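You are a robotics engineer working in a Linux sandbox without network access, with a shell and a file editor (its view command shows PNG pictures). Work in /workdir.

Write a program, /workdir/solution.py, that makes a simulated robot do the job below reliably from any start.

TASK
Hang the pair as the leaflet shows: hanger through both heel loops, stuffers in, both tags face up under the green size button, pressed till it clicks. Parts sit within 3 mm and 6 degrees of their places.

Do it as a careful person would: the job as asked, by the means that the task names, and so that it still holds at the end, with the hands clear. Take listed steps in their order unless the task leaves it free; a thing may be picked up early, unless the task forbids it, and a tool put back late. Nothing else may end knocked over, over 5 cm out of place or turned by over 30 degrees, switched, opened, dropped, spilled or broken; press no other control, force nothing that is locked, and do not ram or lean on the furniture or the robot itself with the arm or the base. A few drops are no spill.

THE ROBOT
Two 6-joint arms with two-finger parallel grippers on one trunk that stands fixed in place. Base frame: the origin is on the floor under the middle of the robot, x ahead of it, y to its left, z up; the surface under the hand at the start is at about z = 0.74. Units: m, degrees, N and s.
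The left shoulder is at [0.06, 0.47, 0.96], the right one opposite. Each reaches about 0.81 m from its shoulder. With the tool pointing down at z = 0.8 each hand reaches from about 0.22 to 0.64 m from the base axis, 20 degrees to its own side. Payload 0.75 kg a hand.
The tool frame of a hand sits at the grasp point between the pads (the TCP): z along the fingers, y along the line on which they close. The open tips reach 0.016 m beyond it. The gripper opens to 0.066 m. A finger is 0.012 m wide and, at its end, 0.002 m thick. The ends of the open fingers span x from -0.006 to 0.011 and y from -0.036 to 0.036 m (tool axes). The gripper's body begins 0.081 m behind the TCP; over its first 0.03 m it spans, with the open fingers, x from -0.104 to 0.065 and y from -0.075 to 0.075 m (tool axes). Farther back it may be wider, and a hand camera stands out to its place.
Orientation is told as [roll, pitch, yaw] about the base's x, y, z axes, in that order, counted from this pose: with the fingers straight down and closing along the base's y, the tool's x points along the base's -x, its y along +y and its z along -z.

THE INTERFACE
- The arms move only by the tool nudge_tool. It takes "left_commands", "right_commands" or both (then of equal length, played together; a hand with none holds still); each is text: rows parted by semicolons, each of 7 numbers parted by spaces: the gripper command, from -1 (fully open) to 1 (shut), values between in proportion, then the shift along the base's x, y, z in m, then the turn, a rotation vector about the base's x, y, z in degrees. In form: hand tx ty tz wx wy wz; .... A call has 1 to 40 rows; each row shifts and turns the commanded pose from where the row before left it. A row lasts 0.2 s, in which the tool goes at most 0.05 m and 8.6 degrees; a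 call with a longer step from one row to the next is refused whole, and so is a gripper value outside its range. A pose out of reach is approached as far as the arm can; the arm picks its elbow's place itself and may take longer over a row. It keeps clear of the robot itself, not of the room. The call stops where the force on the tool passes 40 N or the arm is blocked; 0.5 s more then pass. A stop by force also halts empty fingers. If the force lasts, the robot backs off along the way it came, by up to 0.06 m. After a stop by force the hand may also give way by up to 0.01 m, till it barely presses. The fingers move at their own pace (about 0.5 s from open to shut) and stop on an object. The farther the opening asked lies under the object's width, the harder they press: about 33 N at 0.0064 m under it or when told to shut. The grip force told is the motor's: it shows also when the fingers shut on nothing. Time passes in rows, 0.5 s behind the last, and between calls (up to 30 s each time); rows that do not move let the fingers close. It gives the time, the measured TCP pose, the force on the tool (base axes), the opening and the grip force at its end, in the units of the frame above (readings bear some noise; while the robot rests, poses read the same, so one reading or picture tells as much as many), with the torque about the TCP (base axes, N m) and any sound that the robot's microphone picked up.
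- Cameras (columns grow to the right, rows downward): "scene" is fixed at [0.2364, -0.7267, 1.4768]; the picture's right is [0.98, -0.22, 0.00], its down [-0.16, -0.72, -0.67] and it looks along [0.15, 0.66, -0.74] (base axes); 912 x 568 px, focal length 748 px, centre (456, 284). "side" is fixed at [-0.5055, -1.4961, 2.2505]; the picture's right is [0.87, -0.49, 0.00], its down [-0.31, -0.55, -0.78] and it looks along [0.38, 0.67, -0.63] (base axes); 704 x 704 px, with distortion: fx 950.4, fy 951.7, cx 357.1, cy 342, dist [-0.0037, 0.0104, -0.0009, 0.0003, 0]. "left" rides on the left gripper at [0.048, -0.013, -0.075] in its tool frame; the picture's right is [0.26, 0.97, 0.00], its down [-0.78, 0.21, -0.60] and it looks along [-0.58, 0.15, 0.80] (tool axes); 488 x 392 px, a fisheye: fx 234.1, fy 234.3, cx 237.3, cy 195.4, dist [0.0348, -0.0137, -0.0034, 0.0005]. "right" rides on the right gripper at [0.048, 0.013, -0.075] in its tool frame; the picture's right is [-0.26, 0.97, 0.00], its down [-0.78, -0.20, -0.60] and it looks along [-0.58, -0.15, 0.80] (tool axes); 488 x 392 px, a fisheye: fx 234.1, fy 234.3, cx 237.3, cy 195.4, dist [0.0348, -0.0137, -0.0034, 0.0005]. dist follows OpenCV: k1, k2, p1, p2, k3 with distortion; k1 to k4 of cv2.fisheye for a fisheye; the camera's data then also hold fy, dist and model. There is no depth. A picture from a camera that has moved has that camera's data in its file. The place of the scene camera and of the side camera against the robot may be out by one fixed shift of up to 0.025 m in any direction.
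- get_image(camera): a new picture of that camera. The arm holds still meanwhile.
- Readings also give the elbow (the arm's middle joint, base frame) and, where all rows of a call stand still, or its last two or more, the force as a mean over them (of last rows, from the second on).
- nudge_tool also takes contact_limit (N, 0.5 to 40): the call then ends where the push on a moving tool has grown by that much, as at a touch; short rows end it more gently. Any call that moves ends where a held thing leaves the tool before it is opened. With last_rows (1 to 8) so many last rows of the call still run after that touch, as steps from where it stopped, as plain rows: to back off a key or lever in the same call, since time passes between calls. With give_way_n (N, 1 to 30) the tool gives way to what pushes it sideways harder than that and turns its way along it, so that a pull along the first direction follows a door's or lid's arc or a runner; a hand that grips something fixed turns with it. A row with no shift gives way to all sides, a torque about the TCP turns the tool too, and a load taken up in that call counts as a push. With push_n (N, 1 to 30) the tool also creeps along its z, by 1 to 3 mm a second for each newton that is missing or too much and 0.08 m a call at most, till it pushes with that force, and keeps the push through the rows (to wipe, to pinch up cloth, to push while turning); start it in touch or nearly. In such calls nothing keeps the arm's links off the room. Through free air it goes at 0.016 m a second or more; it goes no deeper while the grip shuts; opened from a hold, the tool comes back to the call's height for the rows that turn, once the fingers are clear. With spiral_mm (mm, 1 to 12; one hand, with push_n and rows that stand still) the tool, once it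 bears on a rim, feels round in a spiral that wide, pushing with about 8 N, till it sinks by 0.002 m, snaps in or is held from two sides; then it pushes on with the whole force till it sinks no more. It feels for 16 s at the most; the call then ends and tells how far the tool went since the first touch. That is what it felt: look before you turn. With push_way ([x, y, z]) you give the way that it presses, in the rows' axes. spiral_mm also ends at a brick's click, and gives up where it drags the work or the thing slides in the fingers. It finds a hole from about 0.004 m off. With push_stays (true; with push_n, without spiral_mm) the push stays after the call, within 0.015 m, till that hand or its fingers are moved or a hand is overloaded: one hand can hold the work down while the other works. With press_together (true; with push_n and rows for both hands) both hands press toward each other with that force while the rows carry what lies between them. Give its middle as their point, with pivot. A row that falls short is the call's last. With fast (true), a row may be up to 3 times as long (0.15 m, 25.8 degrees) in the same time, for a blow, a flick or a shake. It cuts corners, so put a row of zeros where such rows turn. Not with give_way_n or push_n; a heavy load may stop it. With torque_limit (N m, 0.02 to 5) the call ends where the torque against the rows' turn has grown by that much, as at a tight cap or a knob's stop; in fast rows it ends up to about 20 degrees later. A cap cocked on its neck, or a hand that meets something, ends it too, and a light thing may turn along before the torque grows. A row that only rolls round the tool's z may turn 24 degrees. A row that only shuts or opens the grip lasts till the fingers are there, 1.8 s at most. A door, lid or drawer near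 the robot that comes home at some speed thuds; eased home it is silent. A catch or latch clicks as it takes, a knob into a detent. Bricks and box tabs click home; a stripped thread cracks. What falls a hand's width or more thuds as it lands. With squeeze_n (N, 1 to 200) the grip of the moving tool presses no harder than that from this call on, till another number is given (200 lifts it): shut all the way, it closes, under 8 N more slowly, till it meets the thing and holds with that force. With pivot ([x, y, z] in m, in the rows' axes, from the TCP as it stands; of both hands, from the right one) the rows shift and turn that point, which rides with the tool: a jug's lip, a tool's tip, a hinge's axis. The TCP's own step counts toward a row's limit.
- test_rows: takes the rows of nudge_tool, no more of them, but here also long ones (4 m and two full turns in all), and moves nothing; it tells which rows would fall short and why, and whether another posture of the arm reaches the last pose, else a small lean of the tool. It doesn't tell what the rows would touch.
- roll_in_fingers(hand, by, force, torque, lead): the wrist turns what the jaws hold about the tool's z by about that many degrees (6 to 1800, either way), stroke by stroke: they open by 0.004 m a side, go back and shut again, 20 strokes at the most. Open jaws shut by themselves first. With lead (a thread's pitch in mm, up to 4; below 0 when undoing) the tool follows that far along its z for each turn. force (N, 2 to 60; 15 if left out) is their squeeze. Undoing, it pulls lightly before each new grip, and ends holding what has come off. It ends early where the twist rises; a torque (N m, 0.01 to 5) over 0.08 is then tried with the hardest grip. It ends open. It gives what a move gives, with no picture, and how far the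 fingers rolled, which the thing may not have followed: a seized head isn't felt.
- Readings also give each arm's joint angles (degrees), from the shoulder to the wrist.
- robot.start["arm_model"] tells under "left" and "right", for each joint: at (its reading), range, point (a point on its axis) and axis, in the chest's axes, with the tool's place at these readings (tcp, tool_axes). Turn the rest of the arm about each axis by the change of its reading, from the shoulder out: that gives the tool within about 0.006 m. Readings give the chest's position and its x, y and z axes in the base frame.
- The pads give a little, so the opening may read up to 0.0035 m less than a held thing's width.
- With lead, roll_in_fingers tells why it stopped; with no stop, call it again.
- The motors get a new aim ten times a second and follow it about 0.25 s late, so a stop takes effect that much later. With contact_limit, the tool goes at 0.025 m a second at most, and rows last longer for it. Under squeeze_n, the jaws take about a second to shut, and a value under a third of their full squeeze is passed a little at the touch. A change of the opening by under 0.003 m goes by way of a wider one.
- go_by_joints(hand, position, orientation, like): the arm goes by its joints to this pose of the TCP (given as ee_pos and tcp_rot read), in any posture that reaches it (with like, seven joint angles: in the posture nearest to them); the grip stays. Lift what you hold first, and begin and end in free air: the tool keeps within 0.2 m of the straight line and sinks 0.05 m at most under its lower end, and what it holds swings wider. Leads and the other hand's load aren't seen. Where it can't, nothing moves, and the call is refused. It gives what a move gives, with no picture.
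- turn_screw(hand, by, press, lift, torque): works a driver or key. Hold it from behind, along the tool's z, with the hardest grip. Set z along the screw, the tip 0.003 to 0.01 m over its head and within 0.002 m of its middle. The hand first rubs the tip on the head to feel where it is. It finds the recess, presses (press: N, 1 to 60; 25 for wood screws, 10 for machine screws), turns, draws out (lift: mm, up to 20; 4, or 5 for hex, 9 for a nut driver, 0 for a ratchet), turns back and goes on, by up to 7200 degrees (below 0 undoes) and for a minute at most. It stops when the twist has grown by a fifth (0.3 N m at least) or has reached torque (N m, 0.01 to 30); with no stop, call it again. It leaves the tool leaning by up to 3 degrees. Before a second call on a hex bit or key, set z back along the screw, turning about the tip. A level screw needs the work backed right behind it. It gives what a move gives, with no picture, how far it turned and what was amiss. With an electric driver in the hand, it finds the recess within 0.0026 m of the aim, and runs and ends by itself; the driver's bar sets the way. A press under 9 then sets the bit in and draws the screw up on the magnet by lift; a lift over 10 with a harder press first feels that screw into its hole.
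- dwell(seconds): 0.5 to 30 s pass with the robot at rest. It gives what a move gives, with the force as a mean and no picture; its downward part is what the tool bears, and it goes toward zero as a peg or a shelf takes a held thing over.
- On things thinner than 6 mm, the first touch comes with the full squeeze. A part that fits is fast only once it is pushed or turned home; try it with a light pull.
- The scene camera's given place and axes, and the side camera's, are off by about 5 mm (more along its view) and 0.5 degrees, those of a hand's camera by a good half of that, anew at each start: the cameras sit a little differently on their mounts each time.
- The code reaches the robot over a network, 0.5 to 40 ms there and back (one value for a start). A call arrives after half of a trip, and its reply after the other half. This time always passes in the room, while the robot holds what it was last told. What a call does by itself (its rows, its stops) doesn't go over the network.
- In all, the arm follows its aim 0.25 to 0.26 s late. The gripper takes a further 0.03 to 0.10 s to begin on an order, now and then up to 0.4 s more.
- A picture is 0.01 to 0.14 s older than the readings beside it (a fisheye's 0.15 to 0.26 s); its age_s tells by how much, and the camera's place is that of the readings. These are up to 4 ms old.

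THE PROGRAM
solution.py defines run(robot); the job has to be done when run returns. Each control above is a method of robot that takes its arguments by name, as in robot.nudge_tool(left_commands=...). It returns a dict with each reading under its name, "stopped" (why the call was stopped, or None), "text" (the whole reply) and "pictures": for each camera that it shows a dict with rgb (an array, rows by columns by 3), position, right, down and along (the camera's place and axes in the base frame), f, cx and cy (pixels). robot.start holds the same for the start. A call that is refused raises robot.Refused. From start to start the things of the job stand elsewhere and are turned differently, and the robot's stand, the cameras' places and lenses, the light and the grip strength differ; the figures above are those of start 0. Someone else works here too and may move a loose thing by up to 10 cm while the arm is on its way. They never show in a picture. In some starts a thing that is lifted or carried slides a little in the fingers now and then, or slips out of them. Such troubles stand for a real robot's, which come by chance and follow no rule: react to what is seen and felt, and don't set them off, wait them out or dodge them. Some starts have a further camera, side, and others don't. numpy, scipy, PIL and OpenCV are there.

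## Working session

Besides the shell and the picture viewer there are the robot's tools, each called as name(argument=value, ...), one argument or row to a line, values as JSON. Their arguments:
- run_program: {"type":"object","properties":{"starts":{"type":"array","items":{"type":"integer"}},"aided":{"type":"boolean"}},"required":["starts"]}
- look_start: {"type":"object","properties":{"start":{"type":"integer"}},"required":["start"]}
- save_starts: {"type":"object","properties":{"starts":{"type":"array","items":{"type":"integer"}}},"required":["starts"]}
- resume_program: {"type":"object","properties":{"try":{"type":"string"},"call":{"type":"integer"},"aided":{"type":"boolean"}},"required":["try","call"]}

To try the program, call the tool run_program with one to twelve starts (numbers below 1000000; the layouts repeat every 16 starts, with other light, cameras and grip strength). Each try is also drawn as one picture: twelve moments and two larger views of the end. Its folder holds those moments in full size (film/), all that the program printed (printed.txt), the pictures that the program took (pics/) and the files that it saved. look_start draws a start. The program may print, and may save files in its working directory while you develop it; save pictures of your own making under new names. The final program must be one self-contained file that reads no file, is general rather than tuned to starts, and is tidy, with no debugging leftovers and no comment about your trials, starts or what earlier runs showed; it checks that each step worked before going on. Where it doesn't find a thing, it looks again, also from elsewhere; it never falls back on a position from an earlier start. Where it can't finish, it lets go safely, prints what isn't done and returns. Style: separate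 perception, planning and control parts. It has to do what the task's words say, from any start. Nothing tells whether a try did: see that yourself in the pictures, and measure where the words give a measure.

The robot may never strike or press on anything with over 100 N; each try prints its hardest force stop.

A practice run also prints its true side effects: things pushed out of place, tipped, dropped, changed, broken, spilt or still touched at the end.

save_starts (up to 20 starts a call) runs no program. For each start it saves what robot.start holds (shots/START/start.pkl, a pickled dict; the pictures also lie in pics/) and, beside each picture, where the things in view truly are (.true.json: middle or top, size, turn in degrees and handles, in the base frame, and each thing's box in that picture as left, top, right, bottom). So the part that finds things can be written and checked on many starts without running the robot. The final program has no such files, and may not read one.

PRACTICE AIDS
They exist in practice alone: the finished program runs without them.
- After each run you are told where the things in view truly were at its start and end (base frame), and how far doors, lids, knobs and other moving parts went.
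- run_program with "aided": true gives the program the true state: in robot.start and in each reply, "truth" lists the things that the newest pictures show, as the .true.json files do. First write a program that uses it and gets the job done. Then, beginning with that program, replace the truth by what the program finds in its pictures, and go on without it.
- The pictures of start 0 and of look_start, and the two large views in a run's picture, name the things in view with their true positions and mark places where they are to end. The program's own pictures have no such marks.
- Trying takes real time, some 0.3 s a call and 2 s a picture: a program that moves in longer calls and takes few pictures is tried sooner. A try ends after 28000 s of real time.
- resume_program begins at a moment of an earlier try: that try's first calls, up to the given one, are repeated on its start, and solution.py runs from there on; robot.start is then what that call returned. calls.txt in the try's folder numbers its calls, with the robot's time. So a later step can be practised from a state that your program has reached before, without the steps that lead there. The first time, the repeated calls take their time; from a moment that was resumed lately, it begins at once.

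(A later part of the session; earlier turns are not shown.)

```bash
cd /workdir; for s in 1 3 7; do echo == $s; grep -E "SETBACK|PLACED|CARRY|EXC|BRING|UNLOAD|brought|REFIND|END" runs/017_start$s/log.txt | cut -c1-170 | head -48; done
```

```text
== 1
  21.6 CARRY hanger left final tip [-28.   0.   8.] lean 20b roll 0 cost 3.0 from [378. 294. 762.] 9 to [382. -54. 810.] 0 call 7
  68.9   brought hanger 1.0 mm 0.1 0.2 deg [0.18 0.62 0.56] el 67
  72.2 PLACED hanger 0.6 mm 0.2 0.2 deg [ 0.22  0.44 -0.08]
  72.2 CARRY left shoe right final tip [48.  0. 48.] lean 18c roll 10 cost 7.0 from [ 353. -472.  740.] -4 to [401.  -9. 740.] -0 call 43
 136.1   brought left shoe 0.8 mm 0.5 0.3 deg [ 0.35 -0.28  0.74] el 65
 139.7 PLACED left shoe 0.6 mm 0.5 0.2 deg [ 0.36 -0.48 -0.24]
 139.7 CARRY right shoe right final tip [64.  0. 48.] lean 10b roll 0 cost 0.8 from [ 379. -183.  740.] -74 to [401. -95. 740.] -0 call 79
 184.1   brought right shoe 1.3 mm 0.3 0.5 deg [ 1.61 -0.1  -0.63] el 72
 187.6 PLACED right shoe 1.4 mm 0.5 0.6 deg [ 1.47 -0.18 -0.14]
 187.6 CARRY stuffer right final tip [ 0.  0. 52.] lean 30b roll 0 cost 2.9 from [ 600. -309.  740.] 137 to [449. -10. 762.] -179 call 112
 221.5   brought stuffer 2.9 mm 0.3 0.4 deg [-1.69  0.35  2.43] el 65
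 228.2   brought stuffer 2.6 mm 0.3 0.4 deg [-1.5   0.12  2.13] el 66
 234.9   brought stuffer 2.8 mm 0.3 0.1 deg [-1.69 -0.36  2.19] el 67
 243.8   brought stuffer 3.7 mm 0.6 0.9 deg [-2.54  1.2   2.42] el 66
 250.7   brought stuffer 3.6 mm 0.1 0.3 deg [-2.83  0.76  2.32] el 68
 250.7 SETBACK stuffer : the stuffer does not go home
 250.7 UNLOAD stuffer
 257.6 CARRY stuffer right final tip [ 0.  0. 52.] lean 30b roll 0 cost 3.6 from [448. -14. 763.] -180 to [446. -11. 762.] -179 call 177
 277.4   brought stuffer 3.5 mm 0.3 0.2 deg [-2.73 -0.02  2.28] el 68
 285.2   brought stuffer 3.8 mm 0.1 0.3 deg [-2.6   1.31  2.37] el 69
 293.3   brought stuffer 3.3 mm 0.3 0.4 deg [-2.19  0.97  2.44] el 69
 305.9   brought stuffer 3.4 mm 0.3 0.4 deg [-2.04  0.75  2.66] el 70
 311.1   brought stuffer 3.6 mm 0.3 0.5 deg [-2.58 -0.07  2.54] el 70
 311.1 SETBACK stuffer : the stuffer does not go home
 311.1 UNLOAD stuffer
 317.6 SETBACK left shoe : no hand can bring the left shoe
 322.3 SETBACK left shoe : no hand can bring the left shoe
 327.7 SETBACK left shoe : no hand can bring the left shoe
 332.3 SETBACK left shoe : no hand can bring the left shoe
 337.5 SETBACK left shoe : no hand can bring the left shoe
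 342.9 SETBACK left shoe : no hand can bring the left shoe
 347.9 SETBACK left shoe : no hand can bring the left shoe
 352.8 SETBACK left shoe : no hand can bring the left shoe
 368.5 END cpu 78 pics 96 calls 258
== 3
  21.5 CARRY hanger right final tip [-28.   0.   9.] lean 25b roll 0 cost 3.7 from [301. 134. 762.] 14 to [ 382. -149.  810.] -0 call 7
  59.7   brought hanger 1.0 mm 0.0 0.1 deg [ 0.88 -0.26 -0.44] el 119
  62.7 PLACED hanger 0.6 mm 0.0 0.2 deg [ 0.43 -0.29 -0.22]
  62.7 CARRY right shoe right aside tip [64.  0. 48.] lean 20c roll 0 cost 3.6 from [ 430. -155.  740.] -80 to [ 330. -285.  740.] -20 call 32
 116.0   brought right shoe 1.0 mm 0.0 0.5 deg [ 0.57 -0.44 -0.09] el 104
 119.5 PLACED right shoe 0.1 mm 0.0 0.5 deg [-0.    0.39  0.05]
 119.5 CARRY left shoe right final tip [64.  0. 48.] lean 15b roll 0 cost 0.9 from [ 366. -386.  740.] -129 to [ 400. -107.  740.] -0 call 60
 139.6   REFIND True
 142.3   BRINGFAIL the right arm was stopped: stopped in row 5 (right hand): the held thing left the tool; the commanded pose is now the measured one
 143.2 SETBACK left shoe : the left shoe has slipped
 143.2 UNLOAD left shoe
 153.0 CARRY left shoe right final tip [64.  0. 48.] lean 15b roll 0 cost 0.9 from [ 374. -377.  740.] -129 to [ 400. -107.  740.] -0 call 79
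 198.9   brought left shoe 1.9 mm 0.0 0.6 deg [1.89 0.58 0.49] el 80
 203.8   brought left shoe 2.5 mm 0.1 1.0 deg [ 2.87 -0.03 -0.18] el 80
 208.8   brought left shoe 2.0 mm 0.2 0.9 deg [ 2.23 -0.6  -0.46] el 80
 212.3 PLACED left shoe 2.1 mm 0.2 0.7 deg [ 1.9  -1.25 -0.15]
 212.3 CARRY right shoe right final tip [64.  0. 48.] lean 0b roll 0 cost 0.3 from [ 330. -285.  740.] -20 to [ 399. -193.  740.] -0 call 124
 257.5   brought right shoe 1.1 mm 0.0 0.7 deg [ 0.49 -0.41  0.03] el 87
 261.0 PLACED right shoe 0.9 mm 0.3 0.7 deg [ 0.05 -0.71 -0.09]
 261.0 CARRY stuffer right final tip [ 0.  0. 52.] lean 5b roll 0 cost 0.7 from [ 256. -247.  740.] 102 to [ 448. -110.  762.] -179 call 157
 297.6   brought stuffer 2.1 mm 0.1 0.3 deg [-1.4  -0.41  1.24] el 74
 304.1   brought stuffer 1.8 mm 0.0 0.5 deg [-0.66  0.19  1.47] el 75
 307.2 PLACED stuffer 2.1 mm 1.6 3.0 deg [-0.69 -0.01  0.27]
 307.2 CARRY stuffer right aside tip [ 0.  0. 52.] lean 20b roll 0 cost 3.2 from [ 625. -232.  740.] 99 to [ 540. -285.  740.] 160 call 192
 352.4   brought stuffer 3.2 mm 0.2 0.4 deg [-1.17 -1.71  2.34] el 89
 363.4   brought stuffer 2.6 mm 0.1 0.2 deg [-1.66 -0.82  1.92] el 89
 366.5 PLACED stuffer 3.7 mm 0.4 0.4 deg [-0.85 -3.39  0.11]
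 366.5 CARRY stuffer right final tip [ 0.  0. 52.] lean 5b roll 0 cost 0.5 from [ 542. -282.  740.] 160 to [ 446. -195.  763.] -180 call 235
 409.4   BRINGFAIL the right arm was stopped: stopped in row 11 (right hand): the held thing left the tool; the commanded pose is now the measured one
 410.3 SETBACK stuffer : the stuffer has slipped
 410.3 UNLOAD stuffer
 437.8 CARRY stuffer right aside tip [ 0.  0. 52.] lean 30b roll 0 cost 8.0 from [194.  78. 740.] 73 to [ 400. -285.  740.] 0 call 273
 449.0 SETBACK stuffer : the stuffer has moved
 453.8 SETBACK left shoe : no hand can bring the left shoe
 464.2 SETBACK left shoe : no hand can bring the left shoe
 468.4 SETBACK left shoe : no hand can bring the left shoe
 475.2 SETBACK left shoe : no hand can bring the left shoe
 507.0 SETBACK left shoe : no hand can bring the left shoe
 514.2 SETBACK left shoe : no hand can bring the left shoe
 531.0 END cpu 157 pics 123 calls 295
== 7
  21.5 CARRY hanger left final tip [-28.   0.   7.] lean 5c roll 0 cost 0.9 from [339. 467. 762.] -11 to [384.  52. 810.] -0 call 7
  58.8   brought hanger 1.1 mm 0.0 1.0 deg [ 0.19 -0.62  1.26] el 72
  62.1 PLACED hanger 0.7 mm 0.2 0.3 deg [ 0.15 -0.59 -0.22]
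  62.1 CARRY left shoe right aside tip [64.  0. 48.] lean 0b roll 0 cost 6.5 from [ 431. -207.  740.] -8 to [ 260. -110.  740.] -60 call 34
 115.4   brought left shoe 0.9 mm 0.2 0.1 deg [-0.06 -0.56  0.78] el 112
 119.0 PLACED left shoe 0.9 mm 0.3 0.4 deg [ 0.54 -0.91  0.04]
 119.0 CARRY left shoe left final tip [48.  0. 48.] lean 25c roll 0 cost 6.0 from [ 259. -111.  740.] -60 to [409.  89. 740.] -1 call 64
 176.6   brought left shoe 1.8 mm 0.3 0.4 deg [ 0.77 -0.47  1.21] el 83
 180.5   brought left shoe 1.7 mm 0.1 0.3 deg [ 0.67 -0.39  1.11] el 83
 184.0 PLACED left shoe 0.7 mm 0.3 0.4 deg [ 0.84 -0.87 -0.03]
 184.0 CARRY right shoe left final tip [40.  0. 55.] lean 25b roll 5 cost 11.7 from [489.  26. 740.] -64 to [409.   2. 740.] -1 call 108
 292.2   brought right shoe 4.3 mm 0.8 1.0 deg [ 3.92 -0.55  1.8 ] el 63
 308.1   brought right shoe 4.1 mm 0.1 0.4 deg [ 1.75 -3.05  2.58] el 64
 333.9   brought right shoe 3.7 mm 0.1 0.2 deg [ 2.13 -2.49  1.81] el 65
 365.2   brought right shoe 4.1 mm 0.2 0.2 deg [ 3.09 -3.05  0.29] el 64
 403.8   brought right shoe 6.9 mm 1.5 0.2 deg [ 6.25 -4.91 -0.23] el 64
 403.8 SETBACK right shoe : the right shoe does not go home
 403.8 UNLOAD right shoe
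 410.6 CARRY right shoe right final tip [56.  0. 48.] lean 25b roll -5 cost 5.0 from [415.  -4. 740.] 0 to [410.   0. 740.] -1 call 313
 448.1   brought right shoe 1.0 mm 0.4 0.2 deg [-0.2  -0.53  0.38] el 62
 451.7 PLACED right shoe 0.8 mm 0.6 0.3 deg [-0.39  0.42 -0.2 ]
 451.7 CARRY stuffer left final tip [ 0.  0. 52.] lean 20c roll 0 cost 1.4 from [319. -62. 740.] 114 to [459.  86. 762.] 179 call 338
 535.6 SETBACK stuffer : the left hand does not get to its place
 537.9 CARRY stuffer left final tip [ 0.  0. 52.] lean 20c roll 0 cost 1.4 from [319. -61. 740.] 110 to [460.  86. 762.] 179 call 401
 587.9 SETBACK stuffer : the left hand does not get to its place
 590.3 CARRY stuffer left final tip [ 0.  0. 52.] lean 20c roll 0 cost 1.4 from [319. -62. 740.] 110 to [460.  86. 762.] 179 call 447
 643.8 SETBACK stuffer : the left hand does not get to its place
 646.3 CARRY stuffer left final tip [ 0.  0. 52.] lean 20c roll 0 cost 1.4 from [319. -62. 739.] 110 to [460.  86. 762.] 179 call 493
 745.3 SETBACK stuffer : the left hand does not get to its place
 747.8 CARRY stuffer left final tip [ 0.  0. 52.] lean 20c roll 0 cost 1.4 from [319. -62. 739.] 110 to [460.  86. 762.] 179 call 577
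 842.4 SETBACK stuffer : the left hand does not get to its place
 844.9 CARRY stuffer left final tip [ 0.  0. 52.] lean 20c roll 0 cost 1.5 from [320. -62. 739.] 110 to [460.  86. 762.] 179 call 658
 947.8 SETBACK stuffer : the left hand does not get to its place
 950.2 CARRY stuffer left final tip [ 0.  0. 52.] lean 20c roll 0 cost 1.5 from [320. -62. 739.] 110 to [460.  86. 762.] 179 call 745
1047.7 SETBACK stuffer : the left hand does not get to its place
1050.0 CARRY stuffer left final tip [ 0.  0. 52.] lean 20c roll 0 cost 1.5 from [320. -62. 739.] 110 to [460.  86. 762.] 179 call 833
1103.2 SETBACK stuffer : the left hand does not get to its place
1105.6 CARRY stuffer left final tip [ 0.  0. 52.] lean 20c roll 0 cost 1.4 from [320. -62. 739.] 110 to [460.  86. 762.] 179 call 879
1156.3 SETBACK stuffer : the left hand does not get to its place
1165.7 END cpu 117 pics 206 calls 927
```

```bash
cat /tmp/t7.txt
```

```text
0 | han l 20c r0 e144/75 c2.3 | ~rig r x48z48 40c r-5 e58/87 c6.8 | lef r x56z48 16b r-5 e122/69 c3.4 | ~stu r 0b r0 e102/107 c0.8 | rig r x64z48 5b r0 e80/78 c0.4 | stu r 15b r0 e119/64 c1.8 | stu r 5b r0 e131/81 c0.7 | kra l 10c r0 e129/73 c3.0 | bar l 25c r0 e96/67 c6.7 | gre l 25b r0 e137/77 c1.9 54.4s
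1 | han l 20b r0 e133/66 c3.0 | lef r x56z48 18b r-10 e134/65 c6.7 | rig r x64z48 10b r0 e104/72 c0.8 | stu r 25b r0 e130/63 c2.9 | stu r 15b r0 e66/80 c1.5 | kra l 15b r0 e114/72 c3.1 | bar l 25c r0 e74/57 c7.9 | gre l 25b r0 e131/75 c1.7 19.9s
2 | han l 45c r0 e127/45 c9.1 | ~lef r x64z48 20c r0 e60/82 c36.9 | lef r x52z55 33c r15 e79/50 c34.9 | rig r x56z48 25b r0 e98/57 c3.6 | stu r 40c r0 e113/47 c7.3 | ~stu l 20c r0 e82/67 c5.2 | stu r 35c r0 e73/68 c3.6 | kra l 40b r-4 e124/38 c14.0 | ~bar l 5c r0 e91/79 c9.3 | bar r 40b r0 e59/85 c8.0 | gre r 40c r0 e55/93 c6.1 25.6s
3 | han r 25b r0 e62/119 c3.7 | ~rig r x64z48 15c r0 e98/107 c3.0 | lef r x64z48 15b r0 e129/79 c1.0 | rig r x64z48 0b r0 e117/84 c0.3 | stu r 10b r0 e126/78 c0.7 | ~stu r 20b r0 e65/91 c3.6 | stu r 5b r0 e92/92 c0.6 | kra r 10c r0 e69/82 c3.0 | bar r 0b r0 e79/104 c3.5 | gre l 40c r0 e90/60 c5.1 40.7s
4 | ~han l 0b r0 e126/99 c5.6 | han l 40c r0 e109/63 c4.6 | ~rig r x64z48 16b r-5 e58/124 c3.5 | lef r x64z48 15b r0 e133/79 c1.0 | rig r x64z48 0b r0 e130/84 c0.5 | stu r 10b r0 e118/77 c0.6 | stu r 0b r0 e82/87 c0.5 | kra l 20c r4 e107/45 c9.2 | bar r 25c r0 e63/119 c4.8 | gre r 10c r0 e129/91 c0.8 39.0s
5 | han l 25c r0 e130/69 c2.6 | ~rig r x40z55 51c r10 e42/119 c29.2 | NONE left shoe | ~gre r 10b r0 e68/91 c3.4 | rig r x48z48 25b r-5 e117/47 c7.0 | ~stu r 5b r0 e78/95 c6.9 | stu l 40c r0 e59/59 c6.4 | stu r 40c r0 e116/56 c5.3 | kra l 15b r0 e122/62 c3.9 | bar l 25c r0 e78/46 c9.9 | gre r 30c r0 e104/74 c2.1 34.0s
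6 | han l 30c r0 e143/75 c3.1 | ~stu r 10b r0 e75/79 c1.5 | lef r x64z48 15b r0 e153/76 c1.4 | rig r x64z48 0b r0 e122/86 c0.3 | stu r 10b r0 e79/75 c0.8 | stu r 21b r-8 e96/108 c4.7 | kra l 6c r4 e118/52 c5.7 | bar l 25c r0 e89/50 c9.0 | gre l 25c r0 e119/68 c2.0 18.9s
7 | han l 5c r0 e144/76 c1.0 | ~lef r x64z48 0b r0 e81/107 c6.9 | lef l x48z48 25c r-5 e49/89 c6.7 | rig l x52z55 25b r5 e50/66 c10.0 | stu l 20c r0 e74/80 c1.3 | stu r 30b r0 e91/58 c3.9 | kra l 0b r0 e141/82 c2.4 | bar l 0b r0 e139/59 c4.7 | gre l 5b r0 e112/78 c0.5 25.3s
8 | han l 15b r0 e139/72 c2.2 | lef r x56z48 21b r-5 e83/71 c3.8 | ~stu r 0b r0 e87/94 c0.7 | rig r x64z48 5b r0 e116/77 c0.8 | stu r 15b r0 e102/62 c1.9 | stu r 5b r0 e112/80 c0.5 | kra l 5b r0 e129/72 c2.8 | bar l 20b r0 e101/66 c6.3 | gre l 15c r0 e114/71 c1.1 22.3s
9 | han l 25b r0 e129/68 c3.1 | ~rig r x64z48 20b r0 e68/83 c3.5 | lef r x40z55 27c r10 e93/58 c13.7 | rig r x64z48 16b r-5 e90/66 c1.9 | stu r 35b r0 e96/54 c5.0 | ~stu r 17b r8 e60/88 c6.2 | stu r 15b r0 e86/65 c1.6 | kra l 20b r0 e115/69 c3.5 | bar l 25c r0 e67/47 c10.2 | gre r 10c r0 e96/73 c0.8 30.8s
10 | han l 30b r0 e141/74 c3.2 | lef r x40z55 27c r10 e107/59 c12.9 | rig r x64z48 16b r-5 e69/66 c2.2 | stu r 35b r0 e140/56 c4.8 | stu r 20c r0 e119/68 c1.6 | kra l 25c r0 e129/72 c3.9 | bar l 25c r0 e86/46 c10.0 | gre l 30b r0 e96/75 c2.1 16.9s
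11 | han l 30b r0 e136/68 c3.6 | ~rig r x64z48 18c r10 e52/129 c6.8 | ~gre r 10b r0 e62/81 c2.9 | lef r x56z48 25c r0 e108/74 c2.7 | ~stu r 0b r0 e102/107 c0.8 | rig r x64z48 5b r0 e123/78 c0.5 | stu r 15b r0 e116/68 c1.4 | stu r 5b r0 e80/81 c2.1 | kra l 25b r0 e120/69 c3.9 | ~bar l 5c r0 e89/88 c7.2 | bar r 35c r0 e65/117 c6.0 | gre r 0b r0 e86/86 c0.4 60.6s
12 | ~han l 35c r0 e127/68 c5.9 | han r 25c r0 e71/112 c2.5 | ~stu r 20b r0 e70/82 c2.1 | lef r x64z48 15b r0 e123/79 c0.8 | rig r x48z48 5c r0 e126/88 c1.2 | stu r 10b r0 e115/78 c0.6 | stu r 0b r0 e85/83 c0.5 | ~kra l 0b r0 e88/84 c6.5 | kra r 25c r0 e64/72 c6.1 | bar r 15b r0 e57/112 c4.9 | gre r 5c r0 e75/103 c0.5 19.3s
13 | han l 35b r0 e131/64 c4.3 | lef r x48z48 25c r-5 e48/57 c13.7 | rig r x64z48 15b r0 e129/74 c0.8 | stu r 25b r0 e124/64 c2.7 | ~stu r 20b r0 e85/84 c2.5 | stu r 10b r0 e81/73 c0.9 | kra l 35c r0 e125/66 c5.8 | ~bar l 0b r0 e90/87 c6.1 | bar r 25c r0 e65/102 c4.9 | gre l 35b r0 e84/64 c3.3 27.3s
14 | han r 35c r0 e62/114 c4.6 | ~stu r 30c r0 e59/113 c4.7 | ~gre r 5b r0 e53/111 c5.4 | lef r x64z48 20b r0 e105/71 c2.1 | rig r x64z48 10b r0 e79/79 c0.8 | stu r 15b r0 e117/69 c1.2 | stu r 5b r0 e130/78 c0.6 | kra r 6b r-4 e61/77 c4.1 | bar r 15c r0 e83/103 c3.4 | gre r 5c r0 e118/91 c0.4 26.4s
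15 | han l 35b r0 e134/71 c3.6 | ~lef r x64z48 5b r0 e117/115 c20.1 | lef r x40z55 29c r15 e130/55 c19.6 | rig r x64z48 16b r-5 e62/54 c4.3 | stu r 40c r0 e118/48 c7.1 | stu r 25b r0 e103/65 c2.5 | kra l 30c r0 e129/65 c6.3 | ~bar l 0b r0 e98/95 c10.8 | bar r 45c r0 e56/95 c9.4 | NONE green button 31.9s
```

```bash
cd /workdir; awk '$1>=451 && $1<=500' runs/017_start7/log.txt | cut -c1-215 | head -32; cd dev; python cmp.py 017_start7 v 85 88
```

```text
 451.7     mv r n6 54.9mm err [ 0.5  0.  -2.1] [ 0.1 -0.  -0.2] dq [-0.   -4.62 -2.17  1.98  6.26 -3.29] qe [-0.01  0.22  0.01 -0.15 -0.22  0.39] trim [-0.38  0.21 -0.04  0.39] el 60 F [11.0, 16.8, -0.4]
 451.7   pic 106 call 337 right 0.2s lef:0.50/260/1 han:0.59/260/37! jig:0.42/260/1 stu:0.37/80/1 *rig:0.49/260/14
 451.7 PLACED right shoe 0.8 mm 0.6 0.3 deg [-0.39  0.42 -0.2 ]
 451.7   pic 107 call 338 scene 0.5s res:0.32/206/0 lef:0.51/260/1 rig:0.55/260/1 jig:0.68/206/0 han:0.55/151/3 kra:0.71/148/0 bar:0.58/137/0 stu:0.50/22/0 stu:0.45/35/0 red:0.53/27/0 yel:0.51/27/0 gre:0.44/32/0
 451.7 CARRY stuffer left final tip [ 0.  0. 52.] lean 20c roll 0 cost 1.4 from [319. -62. 740.] 114 to [459.  86. 762.] 179 call 338
 462.9     mv r n38 459.3mm err [ 0.4 -1.8 -0.5] [0.1 0.1 0.1] dq [ 9. -9.  9.  9.  9.  9.] qe [-0.26 -0.38  0.38  0.1  -0.1  -0.37] trim [-0.21  0.18  0.02  0.27] el 122 F [0.3, -4.8, -5.4]
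 469.8     mv l n28 394.9mm err [ 0.6 -1.7  2.1] [-0.2 -0.2 -0.1] dq [ 9.    9.   -9.   -3.27 -9.    4.6 ] qe [-0.03  0.08 -0.5   0.07  0.19  0.02] trim [-0.6  0.6 -0.6  0.6] el 69 F [-1.9, 4.4, -2.0]
 469.8   pic 108 call 342 left 0.2s han:0.49/134/7 jig:0.51/161/7 rig:0.49/260/6 lef:0.32/41/1 stu:0.38/41/5 *stu:0.63/113/2
 472.4     mv l n6 34.6mm err [ 1.8 -2.7  2. ] [-0.5 -0.2  0.1] dq [ 0.34  2.29  2.79 -1.63 -4.96  3.59] qe [ 0.03  0.18 -0.63  0.04 -0.05 -0.11] trim [-0.6  0.6 -0.6  0.6] el 72 F [5.2, -9.1, 0.5]
 473.5     mv l n1 3.3mm err [ 1.5 -1.2  1.4] [-0.3 -0.2  0.1] dq [-0.09  0.    0.    0.2   0.92 -0.1 ] qe [ 0.08  0.04 -0.29  0.02 -0.09  0.  ] trim [-0.6  0.6 -0.6  0.6] el 71 F [-2.8, 4.2, -1.5]
 474.6     mv l n1 2.9mm err [ 1.2 -1.3  1.1] [-0.2 -0.1  0.2] dq [-0.01  0.19  0.   -0.24  0.36  0.2 ] qe [ 0.04  0.11 -0.39  0.07  0.05 -0.18] trim [-0.6  0.6 -0.6  0.6] el 71 F [-4.1, 5.4, -2.5]
 475.8     mv l n1 1.8mm err [ 1.2 -1.3  2.3] [-0.3 -0.1  0.1] dq [-0.08  0.    0.    0.11  0.48  0.01] qe [ 0.07 -0.03 -0.36 -0.08  0.12  0.03] trim [-0.6  0.6 -0.6  0.6] el 71 F [2.1, -3.5, -1.5]
 476.9     mv l n1 3.4mm err [ 0.7 -1.5  1.6] [-0.2 -0.1  0.2] dq [-0.02  0.26  0.   -0.06  0.27  0.09] qe [-0.01  0.07 -0.42  0.03  0.12 -0.22] trim [-0.6  0.6 -0.6  0.6] el 70 F [-5.2, 9.6, -1.9]
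 478.1     mv l n1 1.7mm err [ 1.7 -2.3  3.1] [-0.7 -0.1  0.1] dq [-0.07  0.    0.    0.26  0.48 -0.05] qe [ 0.11 -0.09 -0.32 -0.29 -0.27  0.1 ] trim [-0.6  0.6 -0.6  0.6] el 70 F [4.9, -8.2, 0.2]
 478.1   pic 109 call 349 left 0.2s han:0.46/102/1 jig:0.51/166/7 rig:0.35/229/5 stu:0.49/65/1 *stu:0.64/141/2
 479.5     mv l n1 4.7mm err [ 1.1 -2.4  1.1] [-0.4 -0.4 -0.1] dq [ 0.06 -0.79  2.32 -0.94 -2.24  1.71] qe [-0.06  0.11 -0.29  0.21 -0.42  0.02] trim [-0.6  0.6 -0.6  0.6] el 72 F [2.4, -8.1, -2.1]
 480.7     mv l n1 2.8mm err [ 0.5 -1.3  1.5] [-0.3 -0.1 -0. ] dq [ 0.05  0.    0.   -0.13  0.79 -0.09] qe [ 0.   -0.01 -0.23 -0.07 -0.03  0.04] trim [-0.6  0.6 -0.6  0.6] el 72 F [-0.7, 2.9, -0.9]
 481.8     mv l n1 2.1mm err [ 0.5 -1.1  0.9] [-0.3 -0.2 -0.1] dq [ 0.01  0.13  0.    0.04  0.3  -0.01] qe [-0.03 -0.02 -0.07  0.08 -0.25  0.01] trim [-0.6   0.6  -0.59  0.6 ] el 71 F [-2.7, 3.0, -1.4]
 481.8   pic 110 call 353 left 2.5s jig:0.49/166/2 han:0.44/101/5 rig:0.35/184/2 stu:0.42/65/3 *stu:0.66/144/0
 485.6     mv l n1 2.5mm err [ 0.6 -2.1  2.7] [-0.3 -0.3  0. ] dq [-0.07  0.    0.   -0.2   0.59  0.05] qe [-0.09 -0.03 -0.39  0.18 -0.01 -0.21] trim [-0.6   0.6  -0.59  0.6 ] el 71 F [2.0, -1.3, 0.3]
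 486.7     mv l n1 3.4mm err [ 0.2 -1.7  1.5] [-0.3 -0.2 -0.1] dq [ 0.09  0.21  0.   -0.15  0.48  0.18] qe [-0.07 -0.02 -0.2   0.05 -0.16 -0.02] trim [-0.6   0.6  -0.58  0.6 ] el 71 F [-1.6, 1.9, -0.1]
 487.9     mv l n1 1.8mm err [ 0.1 -1.   1. ] [-0.3  0.1 -0.1] dq [-0.01  0.    0.    0.26  0.47 -0.26] qe [ 0.05 -0.04 -0.06 -0.35 -0.15  0.34] trim [-0.6   0.6  -0.58  0.6 ] el 71 F [-0.9, 1.6, -2.8]
 487.9   pic 111 call 357 left 0.8s jig:0.51/169/1 han:0.42/107/5 rig:0.39/196/2 stu:0.45/64/1 *stu:0.69/142/0
 487.9    steered [ 1.47 -0.59  1.74] [ 0.39  0.11 -0.05]
 490.7     mv l n4 21.9mm err [ 1.1 -2.   1.5] [-0.1 -0.2 -0. ] dq [-0.09  1.56  1.7  -0.23 -3.66  0.14] qe [-0.02  0.2  -0.68  0.16  0.31 -0.09] trim [-0.6  0.6 -0.6  0.6] el 72 F [2.4, -3.2, -0.4]
 491.9     mv l n1 2.2mm err [ 0.8 -1.4  1.6] [-0.3 -0.1 -0.1] dq [-0.05  0.    0.    0.18  0.61 -0.24] qe [ 0.04  0.01 -0.27 -0.12 -0.05  0.25] trim [-0.6  0.6 -0.6  0.6] el 71 F [-6.1, 9.2, -2.7]
 493.2     mv l n1 3.0mm err [ 0.7 -2.3  2. ] [-0.1 -0.2 -0.1] dq [ 0.04  0.21  0.   -0.14  0.29 -0.01] qe [-0.06  0.16 -0.69  0.11  0.33 -0.03] trim [-0.6  0.6 -0.6  0.6] el 71 F [4.5, -4.8, -1.0]
 494.3     mv l n1 3.0mm err [ 1.  -2.5  4.6] [-0.5 -0.2  0. ] dq [ 0.06  0.15  0.   -0.05  0.51 -0.03] qe [-0.03 -0.2  -0.45  0.01  0.1  -0.04] trim [-0.57  0.6  -0.51  0.6 ] el 70 F [-6.8, 11.8, -1.6]
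 495.5     mv l n1 5.3mm err [ 0.6 -1.2  1.9] [-0.3 -0.2 -0.2] dq [0.03 0.41 0.   0.03 0.44 0.  ] qe [ 0.   -0.09 -0.13 -0.01 -0.11  0.2 ] trim [-0.56  0.6  -0.47  0.6 ] el 70 F [-3.7, 7.2, -2.3]
 496.6     mv l n1 2.3mm err [ 0.5 -0.9 -0.4] [-0.1 -0.   0.1] dq [-0.    0.16  0.    0.01  0.26 -0.21] qe [ 0.    0.17 -0.23  0.01 -0.08 -0.11] trim [-0.58  0.6  -0.55  0.6 ] el 70 F [-0.4, 1.1, -2.8]
 496.6   pic 112 call 364 left 1.3s jig:0.48/163/2 han:0.40/61/3 rig:0.47/105/1 stu:0.28/66/1 *stu:0.55/169/1
 499.6     mv l n1 2.8mm err [ 0.5 -2.7  1.4] [-0.2 -0.2  0. ] dq [-0.   -1.34  2.77 -0.73 -2.93  0.79] qe [-0.1   0.24 -0.69  0.14  0.19 -0.24] trim [-0.6   0.6  -0.58  0.6 ] el 72 F [2.4, -4.8, -1.6]
```

```bash
cd /workdir; awk '$1>=180 && $1<=293' runs/017_start7/log.txt | sed -E 's/dq \[[^]]*\] //' | cut -c1-190 | awk 'NR<=30 || NR%4==0' | head -56
```

```text
 180.5     mv l n1 3.0mm err [ 0.4 -0.7  2.5] [-0.  -0.2 -0.3] qe [-0.04 -0.22 -0.08  0.03  0.11  0.28] trim [ 0.02 -0.23  0.11 -0.12] el 83 F [1.8, 0.8, -0.2]
 180.5   pic 42 call 104 left 0.2s *lef:0.39/260/1 han:0.66/121/1 jig:0.52/32/2 rig:0.51/147/1
 180.5      in hand [-0.86 -0.3   4.16] [ 0.45  0.85 -0.02] gap 51.5
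 180.5   brought left shoe 1.7 mm 0.1 0.3 deg [ 0.67 -0.39  1.11] el 83
 184.0     mv l n6 50.9mm err [0.1 0.  1.1] [-0.1 -0.1  0.1] qe [ 0.   -0.16  0.1   0.08 -0.09 -0.15] trim [ 0.09 -0.26  0.14 -0.13] el 81 F [-1.2, 2.0, -2.4]
 184.0   pic 43 call 107 left 0.2s han:0.66/121/1 rig:0.57/260/0 *lef:0.49/260/1
 184.0 PLACED left shoe 0.7 mm 0.3 0.4 deg [ 0.84 -0.87 -0.03]
 184.0   pic 44 call 108 scene 0.3s res:0.41/207/3 lef:0.53/260/1 rig:0.54/260/1 jig:0.70/130/0 han:0.36/26/0 kra:0.62/148/0 bar:0.58/137/0 stu:0.46/31/0 red:0.51/27/0 yel:0.50/27/0 gre:0.43
 184.0 CARRY right shoe left final tip [40.  0. 55.] lean 25b roll 5 cost 11.7 from [489.  26. 740.] -64 to [409.   2. 740.] -1 call 108
 197.9     mv l n28 102.9mm err [-1.6 -1.5 -1. ] [ 0.1  0.1 -0.2] qe [-0.18  0.18 -0.18 -0.    0.14  0.02] trim [ 0.07 -0.24  0.05 -0.08] el 45 F [-3.7, 3.6, -2.1]
 197.9   pic 45 call 110 left 0.2s lef:0.49/260/6 han:0.58/172/4 jig:0.53/202/3 res:-0.16/13/0! stu:0.39/20/3 *rig:0.58/260/0
 200.7     mv l n7 37.7mm err [-1.6 -1.1 -2.4] [ 0.2  0.  -0.4] qe [-0.18  0.26 -0.1   0.04  0.05  0.27] trim [ 0.03 -0.23 -0.06 -0.05] el 48 F [1.1, -2.6, -0.3]
 201.8     mv l n1 3.1mm err [-0.2 -1.7  0.4] [-0.1 -0.1 -0.3] qe [-0.1   0.21 -0.44 -0.08  0.13  0.22] trim [-0.06 -0.23 -0.09 -0.05] el 47 F [11.8, -11.1, -0.3]
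 203.0     mv l n1 1.7mm err [-0.4 -0.9  0.6] [-0.1 -0.1 -0.3] qe [-0.06  0.03 -0.15 -0.1   0.05  0.27] trim [-0.06 -0.23 -0.09 -0.05] el 47 F [6.9, -6.4, -0.5]
 203.0   pic 46 call 114 left 0.2s lef:0.52/260/2 han:0.45/114/4 jig:0.51/162/2 stu:-0.18/10/0! *rig:0.49/256/1
 204.4     mv l n1 1.8mm err [0.8 0.7 2.4] [-0.1 -0.   0.1] qe [ 0.11 -0.25  0.05 -0.07  0.09 -0.02] trim [-0.06 -0.23 -0.09 -0.05] el 46 F [-11.8, 11.2, -2.4]
 205.5     mv l n1 3.4mm err [-0.   0.3  0.4] [-0.1  0.2  0.1] qe [ 0.07 -0.04  0.02 -0.17  0.09  0.02] trim [-0.06 -0.23 -0.07 -0.05] el 47 F [-0.2, -0.2, -1.8]
 205.5   pic 47 call 117 left 0.2s lef:0.50/260/2 han:0.47/111/1 jig:0.51/160/2 stu:-0.24/5/0! *rig:0.48/260/1
 206.9     mv l n1 2.1mm err [ 2.2 -0.2  5. ] [-0.3 -0.5  0. ] qe [ 0.09 -0.34 -0.19  0.12 -0.06  0.06] trim [-0.06 -0.23 -0.07 -0.05] el 45 F [13.7, -10.5, 1.5]
 208.0     mv l n1 5.9mm err [-0.3 -1.1  2.1] [-0.3  0.   0.1] qe [-0.04 -0.16 -0.01 -0.22 -0.05 -0.05] trim [-0.06 -0.23 -0.07 -0.04] el 46 F [15.7, -12.8, 0.2]
 209.2     mv l n1 1.4mm err [ 0.7  0.8 -0. ] [ 0.   0.  -0.1] qe [ 0.12  0.05 -0.09 -0.08  0.13  0.17] trim [-0.06 -0.23 -0.07 -0.04] el 46 F [3.9, -2.2, -1.7]
 209.2   pic 48 call 121 left 0.2s lef:0.51/260/1 han:0.46/107/2 jig:0.51/161/1 stu:-0.21/7/0! *rig:0.47/257/0
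 209.2    steered [ 1.41 -1.06  1.66] [0.93 0.26 0.01]
 211.7     mv l n6 31.7mm err [ 0.4 -1.8 -0.7] [ 0.1 -0.  -0.1] qe [-0.11  0.56 -1.    0.17  0.44 -0.16] trim [-0.13 -0.14 -0.32  0.25] el 49 F [15.2, -12.8, -1.3]
 212.9     mv l n1 2.2mm err [-1.2 -1.5  0.1] [-0.1 -0.1 -0.1] qe [-0.19 -0.07  0.17  0.04 -0.28 -0.07] trim [-0.13 -0.14 -0.32  0.25] el 49 F [15.6, -12.8, -1.3]
 214.0     mv l n1 2.0mm err [-1.1 -0.4 -0.1] [ 0.1  0.2 -0.2] qe [-0.06  0.05 -0.11 -0.09  0.27  0.13] trim [-0.13 -0.14 -0.32  0.25] el 49 F [-11.2, 7.8, -2.0]
 215.2     mv l n1 1.3mm err [ 0.1 -1.   0.4] [-0.3 -0.1 -0.1] qe [-0.02 -0.03  0.07 -0.24 -0.29  0.27] trim [-0.13 -0.14 -0.32  0.25] el 49 F [3.8, -3.6, -1.4]
 216.3     mv l n1 1.1mm err [ 0.4 -0.4  1.4] [-0.2 -0.  -0.2] qe [ 0.06 -0.01 -0.21 -0.25  0.18  0.34] trim [-0.13 -0.14 -0.32  0.25] el 49 F [7.1, -6.1, -0.3]
 216.3   pic 49 call 127 left 0.2s lef:0.48/260/2 han:0.35/70/1 jig:0.47/129/1 stu:-0.18/10/0! *rig:0.34/229/2
 217.7     mv l n1 2.3mm err [ 2.  -0.1  4.9] [-0.3 -0.4  0.1] qe [ 0.1  -0.39 -0.09  0.1  -0.02 -0.02] trim [-0.13 -0.14 -0.32  0.25] el 48 F [13.3, -10.2, -0.1]
 220.1     mv l n1 3.2mm err [ 1.8 -0.1  3. ] [-0.1 -0.1  0.2] qe [ 0.08  0.01 -0.56  0.16  0.35 -0.29] trim [-0.11 -0.14 -0.24  0.25] el 47 F [-13.1, 10.3, -1.5]
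 223.5   pic 50 call 134 left 0.2s lef:0.50/245/2 han:0.34/72/0 jig:0.51/126/0 stu:-0.42/1/0! *rig:0.36/219/1
 228.3     mv l n1 1.0mm err [0.2 0.4 0.2] [-0.   0.   0.2] qe [ 0.03 -0.1   0.17 -0.02 -0.11 -0.1 ] trim [-0.25 -0.1  -0.23  0.39] el 48 F [11.4, -9.6, -1.9]
 232.0     mv l n1 2.1mm err [-0.6 -1.1 -0.3] [-0.1  0.1 -0.1] qe [-0.07  0.18 -0.3  -0.12  0.17  0.01] trim [-0.25 -0.1  -0.23  0.39] el 47 F [6.9, -5.5, -1.7]
 235.6   pic 52 call 146 left 0.2s lef:0.48/260/3 han:0.34/72/1 jig:0.49/132/1 *rig:0.37/223/1
 238.4   shut 25 gap 51.0 25.3
 240.6   pic 55 call 152 left 0.3s *rig:0.39/209/1 lef:0.51/256/0 han:0.38/83/1 jig:0.47/123/1
 260.0      in hand [-2.07  0.22  0.6 ] [ 0.15  0.09 -0.67] gap 51.0
 262.4    steered [ 0.69 -1.11 -0.45] [0.03 0.38 0.03]
 265.6      in hand [-2.07  0.22  0.54] [ 0.15 -0.12 -0.59] gap 51.0
 268.1      in hand [-2.1   0.22  0.56] [ 0.13 -0.15 -0.58] gap 51.0
 270.6      in hand [-2.08  0.22  0.55] [ 0.13 -0.22 -0.56] gap 51.0
 273.4     mv l n1 4.4mm err [ 0.7  0.7 -2.7] [0.  0.1 0.1] qe [ 0.12  0.25  0.02 -0.04 -0.2  -0.02] trim [-0.42 -0.12 -0.41  0.16] el 61 F [-0.4, 0.4, -4.8]
 275.4     mv l n3 14.6mm err [ 0.5 -1.6 -0.8] [-0.2  0.  -0. ] qe [-0.01  0.32 -0.47 -0.17 -0.01  0.1 ] trim [-0.57 -0.08 -0.46  0.3 ] el 65 F [8.7, -14.3, -2.9]
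 277.7      in hand [-2.09  0.21  0.6 ] [ 0.08 -0.35 -0.47] gap 51.0
 281.6   pic 64 call 179 left 0.2s *rig:0.37/215/1 lef:0.47/103/2 han:0.68/260/5 jig:0.34/187/3 stu:0.31/94/0 stu:-0.24/5/0!
 284.3   pic 65 call 182 left 0.2s *rig:0.37/216/0 lef:0.49/109/1 han:0.68/257/10 jig:0.33/188/4 stu:0.32/95/1 stu:-0.24/5/0!
 285.7      in hand [-2.18  0.19  0.74] [ 0.04 -0.54 -0.29] gap 51.0
 288.5     mv l n1 3.7mm err [ 0.6 -0.1  1.9] [ 0.2 -0.1 -0.2] qe [ 0.02 -0.07 -0.24 -0.01  0.31  0.35] trim [-0.59 -0.04 -0.29  0.43] el 64 F [-7.8, 11.7, -3.4]
 289.8     mv l n1 1.7mm err [-0.9 -1.2  3.5] [-0.1 -0.2 -0.3] qe [-0.17 -0.38  0.1   0.09  0.04  0.14] trim [-0.59 -0.04 -0.29  0.43] el 64 F [-0.8, -0.6, -1.4]
 292.2      in hand [-2.2   0.17  0.8 ] [ 0.03 -0.61 -0.18] gap 51.0
```

```bash
cd /workdir; awk '$1>=205 && $1<=236' runs/017_start1/log.txt | sed -E 's/dq \[[^]]*\] //; s/trim \[[^]]*\] //' | cut -c1-170 | head -30; cd dev; python cmp.py 017_start1 $(awk '$1>=212 && $1<=252 && $2=="pic"{print $3}' ../runs/017_start1/log.txt) | grep -E "pic|left shoe|stuffer +est \[4" | tr '\n' ' ' | sed 's/pic/\npic/g; s/  */ /g; s/jig \[[^]]*\] *-\?[0-9.]*//g'
```

```text
 208.2     mv r n21 337.9mm err [-0.3  0.   0.6] [ 0.   0.1 -0.1] qe [ 0.   -0.03 -0.1   0.14  0.17 -0.  ] el 61 F [-0.1, 0.8, -0.3]
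 208.2   pic 49 call 125 right 0.2s *stu:0.48/94/2 lef:0.55/163/1 rig:0.45/227/3 han:0.69/87/0 res:0.53/16/1 jig:0.41/185/0
 208.2      in hand [-1.07 -0.16 -0.4 ] [ 0.33  0.27 -0.11] gap 29.4
 210.4     mv r n4 20.1mm err [-0.  -0.3 -0.3] [-0.3 -0.1 -0.1] qe [ 0.05  0.14 -0.19 -0.17  0.32  0.1 ] el 63 F [-6.2, -13.9, -4.1]
 210.4   pic 50 call 127 right 0.2s *stu:0.40/95/0 lef:0.54/176/1 rig:0.47/233/2 han:0.67/87/0 res:0.46/23/0 jig:0.40/179/1
 210.4      in hand [-1.12 -0.15 -0.28] [0.26 0.43 0.02] gap 29.4
 211.7     mv r n1 2.2mm err [-0.   0.2  1.7] [ 0.2 -0.1 -0.3] qe [ 0.05 -0.13 -0.05 -0.1   0.11  0.35] el 62 F [3.0, 4.6, 1.4]
 211.7   pic 51 call 129 right 0.2s *stu:0.44/95/0 lef:0.55/175/1 rig:0.42/231/1 han:0.74/82/1 res:0.44/17/0 jig:0.38/177/2
 211.7      in hand [-1.14 -0.16 -0.27] [0.26 0.4  0.15] gap 29.4
 211.7    steered [ 0.81 -0.09  1.78] [-0.18 -0.2  -0.49]
 214.9     mv r n9 49.8mm err [-0.7 -0.9 -1.2] [-0.2  0.   0.2] qe [ 0.01 -0.11  0.45 -0.09 -0.24 -0.09] el 66 F [-2.7, -6.0, -1.7]
 216.0     mv r n1 1.2mm err [-0.1  0.8  0.3] [ 0.1 -0.1 -0.1] qe [ 0.06  0.05 -0.12 -0.08 -0.01  0.17] el 66 F [-2.6, -5.3, -1.8]
 216.0   pic 52 call 132 right 0.3s *stu:0.51/65/0 lef:0.48/201/2 rig:0.48/194/1 han:0.63/103/0 jig:0.52/185/3 res:0.48/52/0
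 216.0      in hand [-1.08 -0.15 -0.32] [0.2  0.46 0.26] gap 29.4
 217.5     mv r n1 1.5mm err [-1.1  0.4  0. ] [ 0.1 -0.1 -0.2] qe [ 0.12 -0.09  0.18 -0.1  -0.08  0.4 ] el 66 F [-1.0, -3.4, -0.9]
 217.5   pic 53 call 134 right 0.2s *stu:0.50/66/0 lef:0.47/205/2 rig:0.48/195/1 han:0.65/100/1 jig:0.53/184/1 res:0.46/60/0
 217.5      in hand [-1.04 -0.13 -0.37] [0.16 0.48 0.35] gap 29.4
 217.5    steered [0.01 0.25 0.27] [-0.38 -0.04 -0.38]
 219.2     mv r n2 9.0mm err [0.4 1.5 1.8] [-0.1 -0.4  0.2] qe [ 0.15  0.08 -0.39 -0.34  0.23 -0.09] el 66 F [-4.3, -8.0, -0.2]
 220.4     mv r n1 2.1mm err [0.2 1.1 1.8] [ 0.2 -0.2 -0.2] qe [ 0.09 -0.06 -0.17 -0.19  0.07  0.36] el 66 F [4.9, 8.6, 0.1]
 221.5     mv r n1 2.3mm err [0.3 0.2 3. ] [ 0.  -0.2 -0.2] qe [ 0.06 -0.2  -0.15 -0.17  0.34  0.19] el 66 F [-9.4, -16.4, -0.2]
 221.5   pic 54 call 138 right 0.3s *stu:0.50/64/0 lef:0.42/207/1 rig:0.47/175/3 han:0.63/108/0 jig:0.54/180/1 res:0.35/44/0
 221.5      in hand [-1.03 -0.13 -0.46] [0.11 0.52 0.43] gap 29.4
 221.5   brought stuffer 2.9 mm 0.3 0.4 deg [-1.69  0.35  2.43] el 65
 222.9     mv r n1 5.8mm err [-1.2 -0.4 -5.4] [-0.5  0.2 -0.1] qe [ 0.12  0.59 -0.11 -0.11  0.14  0.19] el 65 F [1.1, 1.7, -3.3]
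 224.1     mv r n1 5.5mm err [-0.7  0.4  0.3] [ 0.1 -0.  -0.1] qe [ 0.09 -0.05  0.05 -0.06 -0.01  0.2 ] el 65 F [-8.0, -13.2, -3.5]
 224.1   pic 55 call 141 right 0.3s *stu:0.51/63/0 lef:0.42/208/9 rig:0.48/191/1 han:0.64/101/3 jig:0.53/184/2 res:0.52/65/0
 224.1      in hand [-1.01 -0.12 -0.54] [0.06 0.54 0.5 ] gap 29.4
 224.1    steered [0.74 0.16 0.43] [-0.58  0.21 -0.41]
 225.9     mv r n2 9.2mm err [1.1 1.6 2. ] [-0.1 -0.4  0.2] qe [ 0.1   0.16 -0.56 -0.38  0.28 -0.11] el 66 F [1.0, 3.6, -0.1]

pic 52 right  left shoe est [482.2 -9.8 739.8] 0.1 true [482. -7.] 0.74 1.0 stuffer est [449.2 -9.6 771. ] 179.9 true [449. -7.] 0.77 180.0 
pic 53 right  left shoe est [482.2 -9.8 739.8] 0.1 true [482. -7.] 0.74 1.0 stuffer est [447.4 -10.2 770.5] 179.7 true [447. -8.] 0.769 180.0 
pic 54 right  left shoe est [482.2 -9.7 739.9] 0.1 true [482. -7.] 0.74 1.0 stuffer est [449. -10.2 764.7] 179.8 true [448. -8.] 0.763 180.0 
pic 55 right  left shoe est [482.1 -9.8 739.9] 0.2 true [481. -7.] 0.74 1.0 stuffer est [447.7 -10.6 770.7] 179.8 true [447. -8.] 0.769 180.0 
pic 56 right  left shoe est [481.9 -9.8 740. ] 0.2 true [481. -8.] 0.74 1.0 stuffer est [448.5 -10.2 764.5] 180.0 true [447. -8.] 0.762 181.0 
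pic 57 right  left shoe est [481.8 -9.9 740.1] 0.3 true [481. -8.] 0.74 2.0 stuffer est [447.6 -10.7 771.1] -179.8 true [447. -9.] 0.768 181.0 
pic 58 right  left shoe est [481.7 -10. 740.1] 0.3 true [481. -8.] 0.74 2.0 stuffer est [448.5 -10. 764.6] -180.0 true [447. -9.] 0.762 181.0 
pic 59 right  left shoe est [481.7 -10.1 740.1] 0.4 true [481. -8.] 0.74 2.0 stuffer est [448.3 -11.8 770.7] -179.9 true [447. -10.] 0.768 181.0 
pic 60 right  left shoe est [481.6 -10.2 740.2] 0.5 true [481. -8.] 0.74 2.0 stuffer est [446.9 -12.4 771. ] -180.0 true [446. -11.] 0.768 181.0 
pic 61 right  left shoe est [481.5 -10.2 740.2] 0.5 true [481. -8.] 0.74 2.0 stuffer est [446.9 -10.9 770.5] -179.6 true [446. -10.] 0.767 181.0 
pic 62 right  left shoe est [481.5 -10.3 740.2] 0.6 true [481. -8.] 0.74 2.0 stuffer est [449.1 -12. 764.9] 180.0 true [448. -10.] 0.762 181.0 
pic 63 right  left shoe est [481.5 -10.3 740.2] 0.6 true [481. -8.] 0.74 2.0 stuffer est [447.8 -12. 772.1] -180.0 true [447. -10.] 0.769 181.0 
pic 64 right  left shoe est [481.4 -10.3 740.3] 0.6 true [481. -8.] 0.74 2.0 stuffer est [446.6 -12.3 770.6] -179.6 true [446. -11.] 0.768 181.0 
pic 65 right  left shoe est [481.4 -10.4 740.3] 0.7 true [481. -8.] 0.74 2.0 stuffer est [449.2 -11.7 764.8] -179.4 true [448. -10.] 0.762 182.0 
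```

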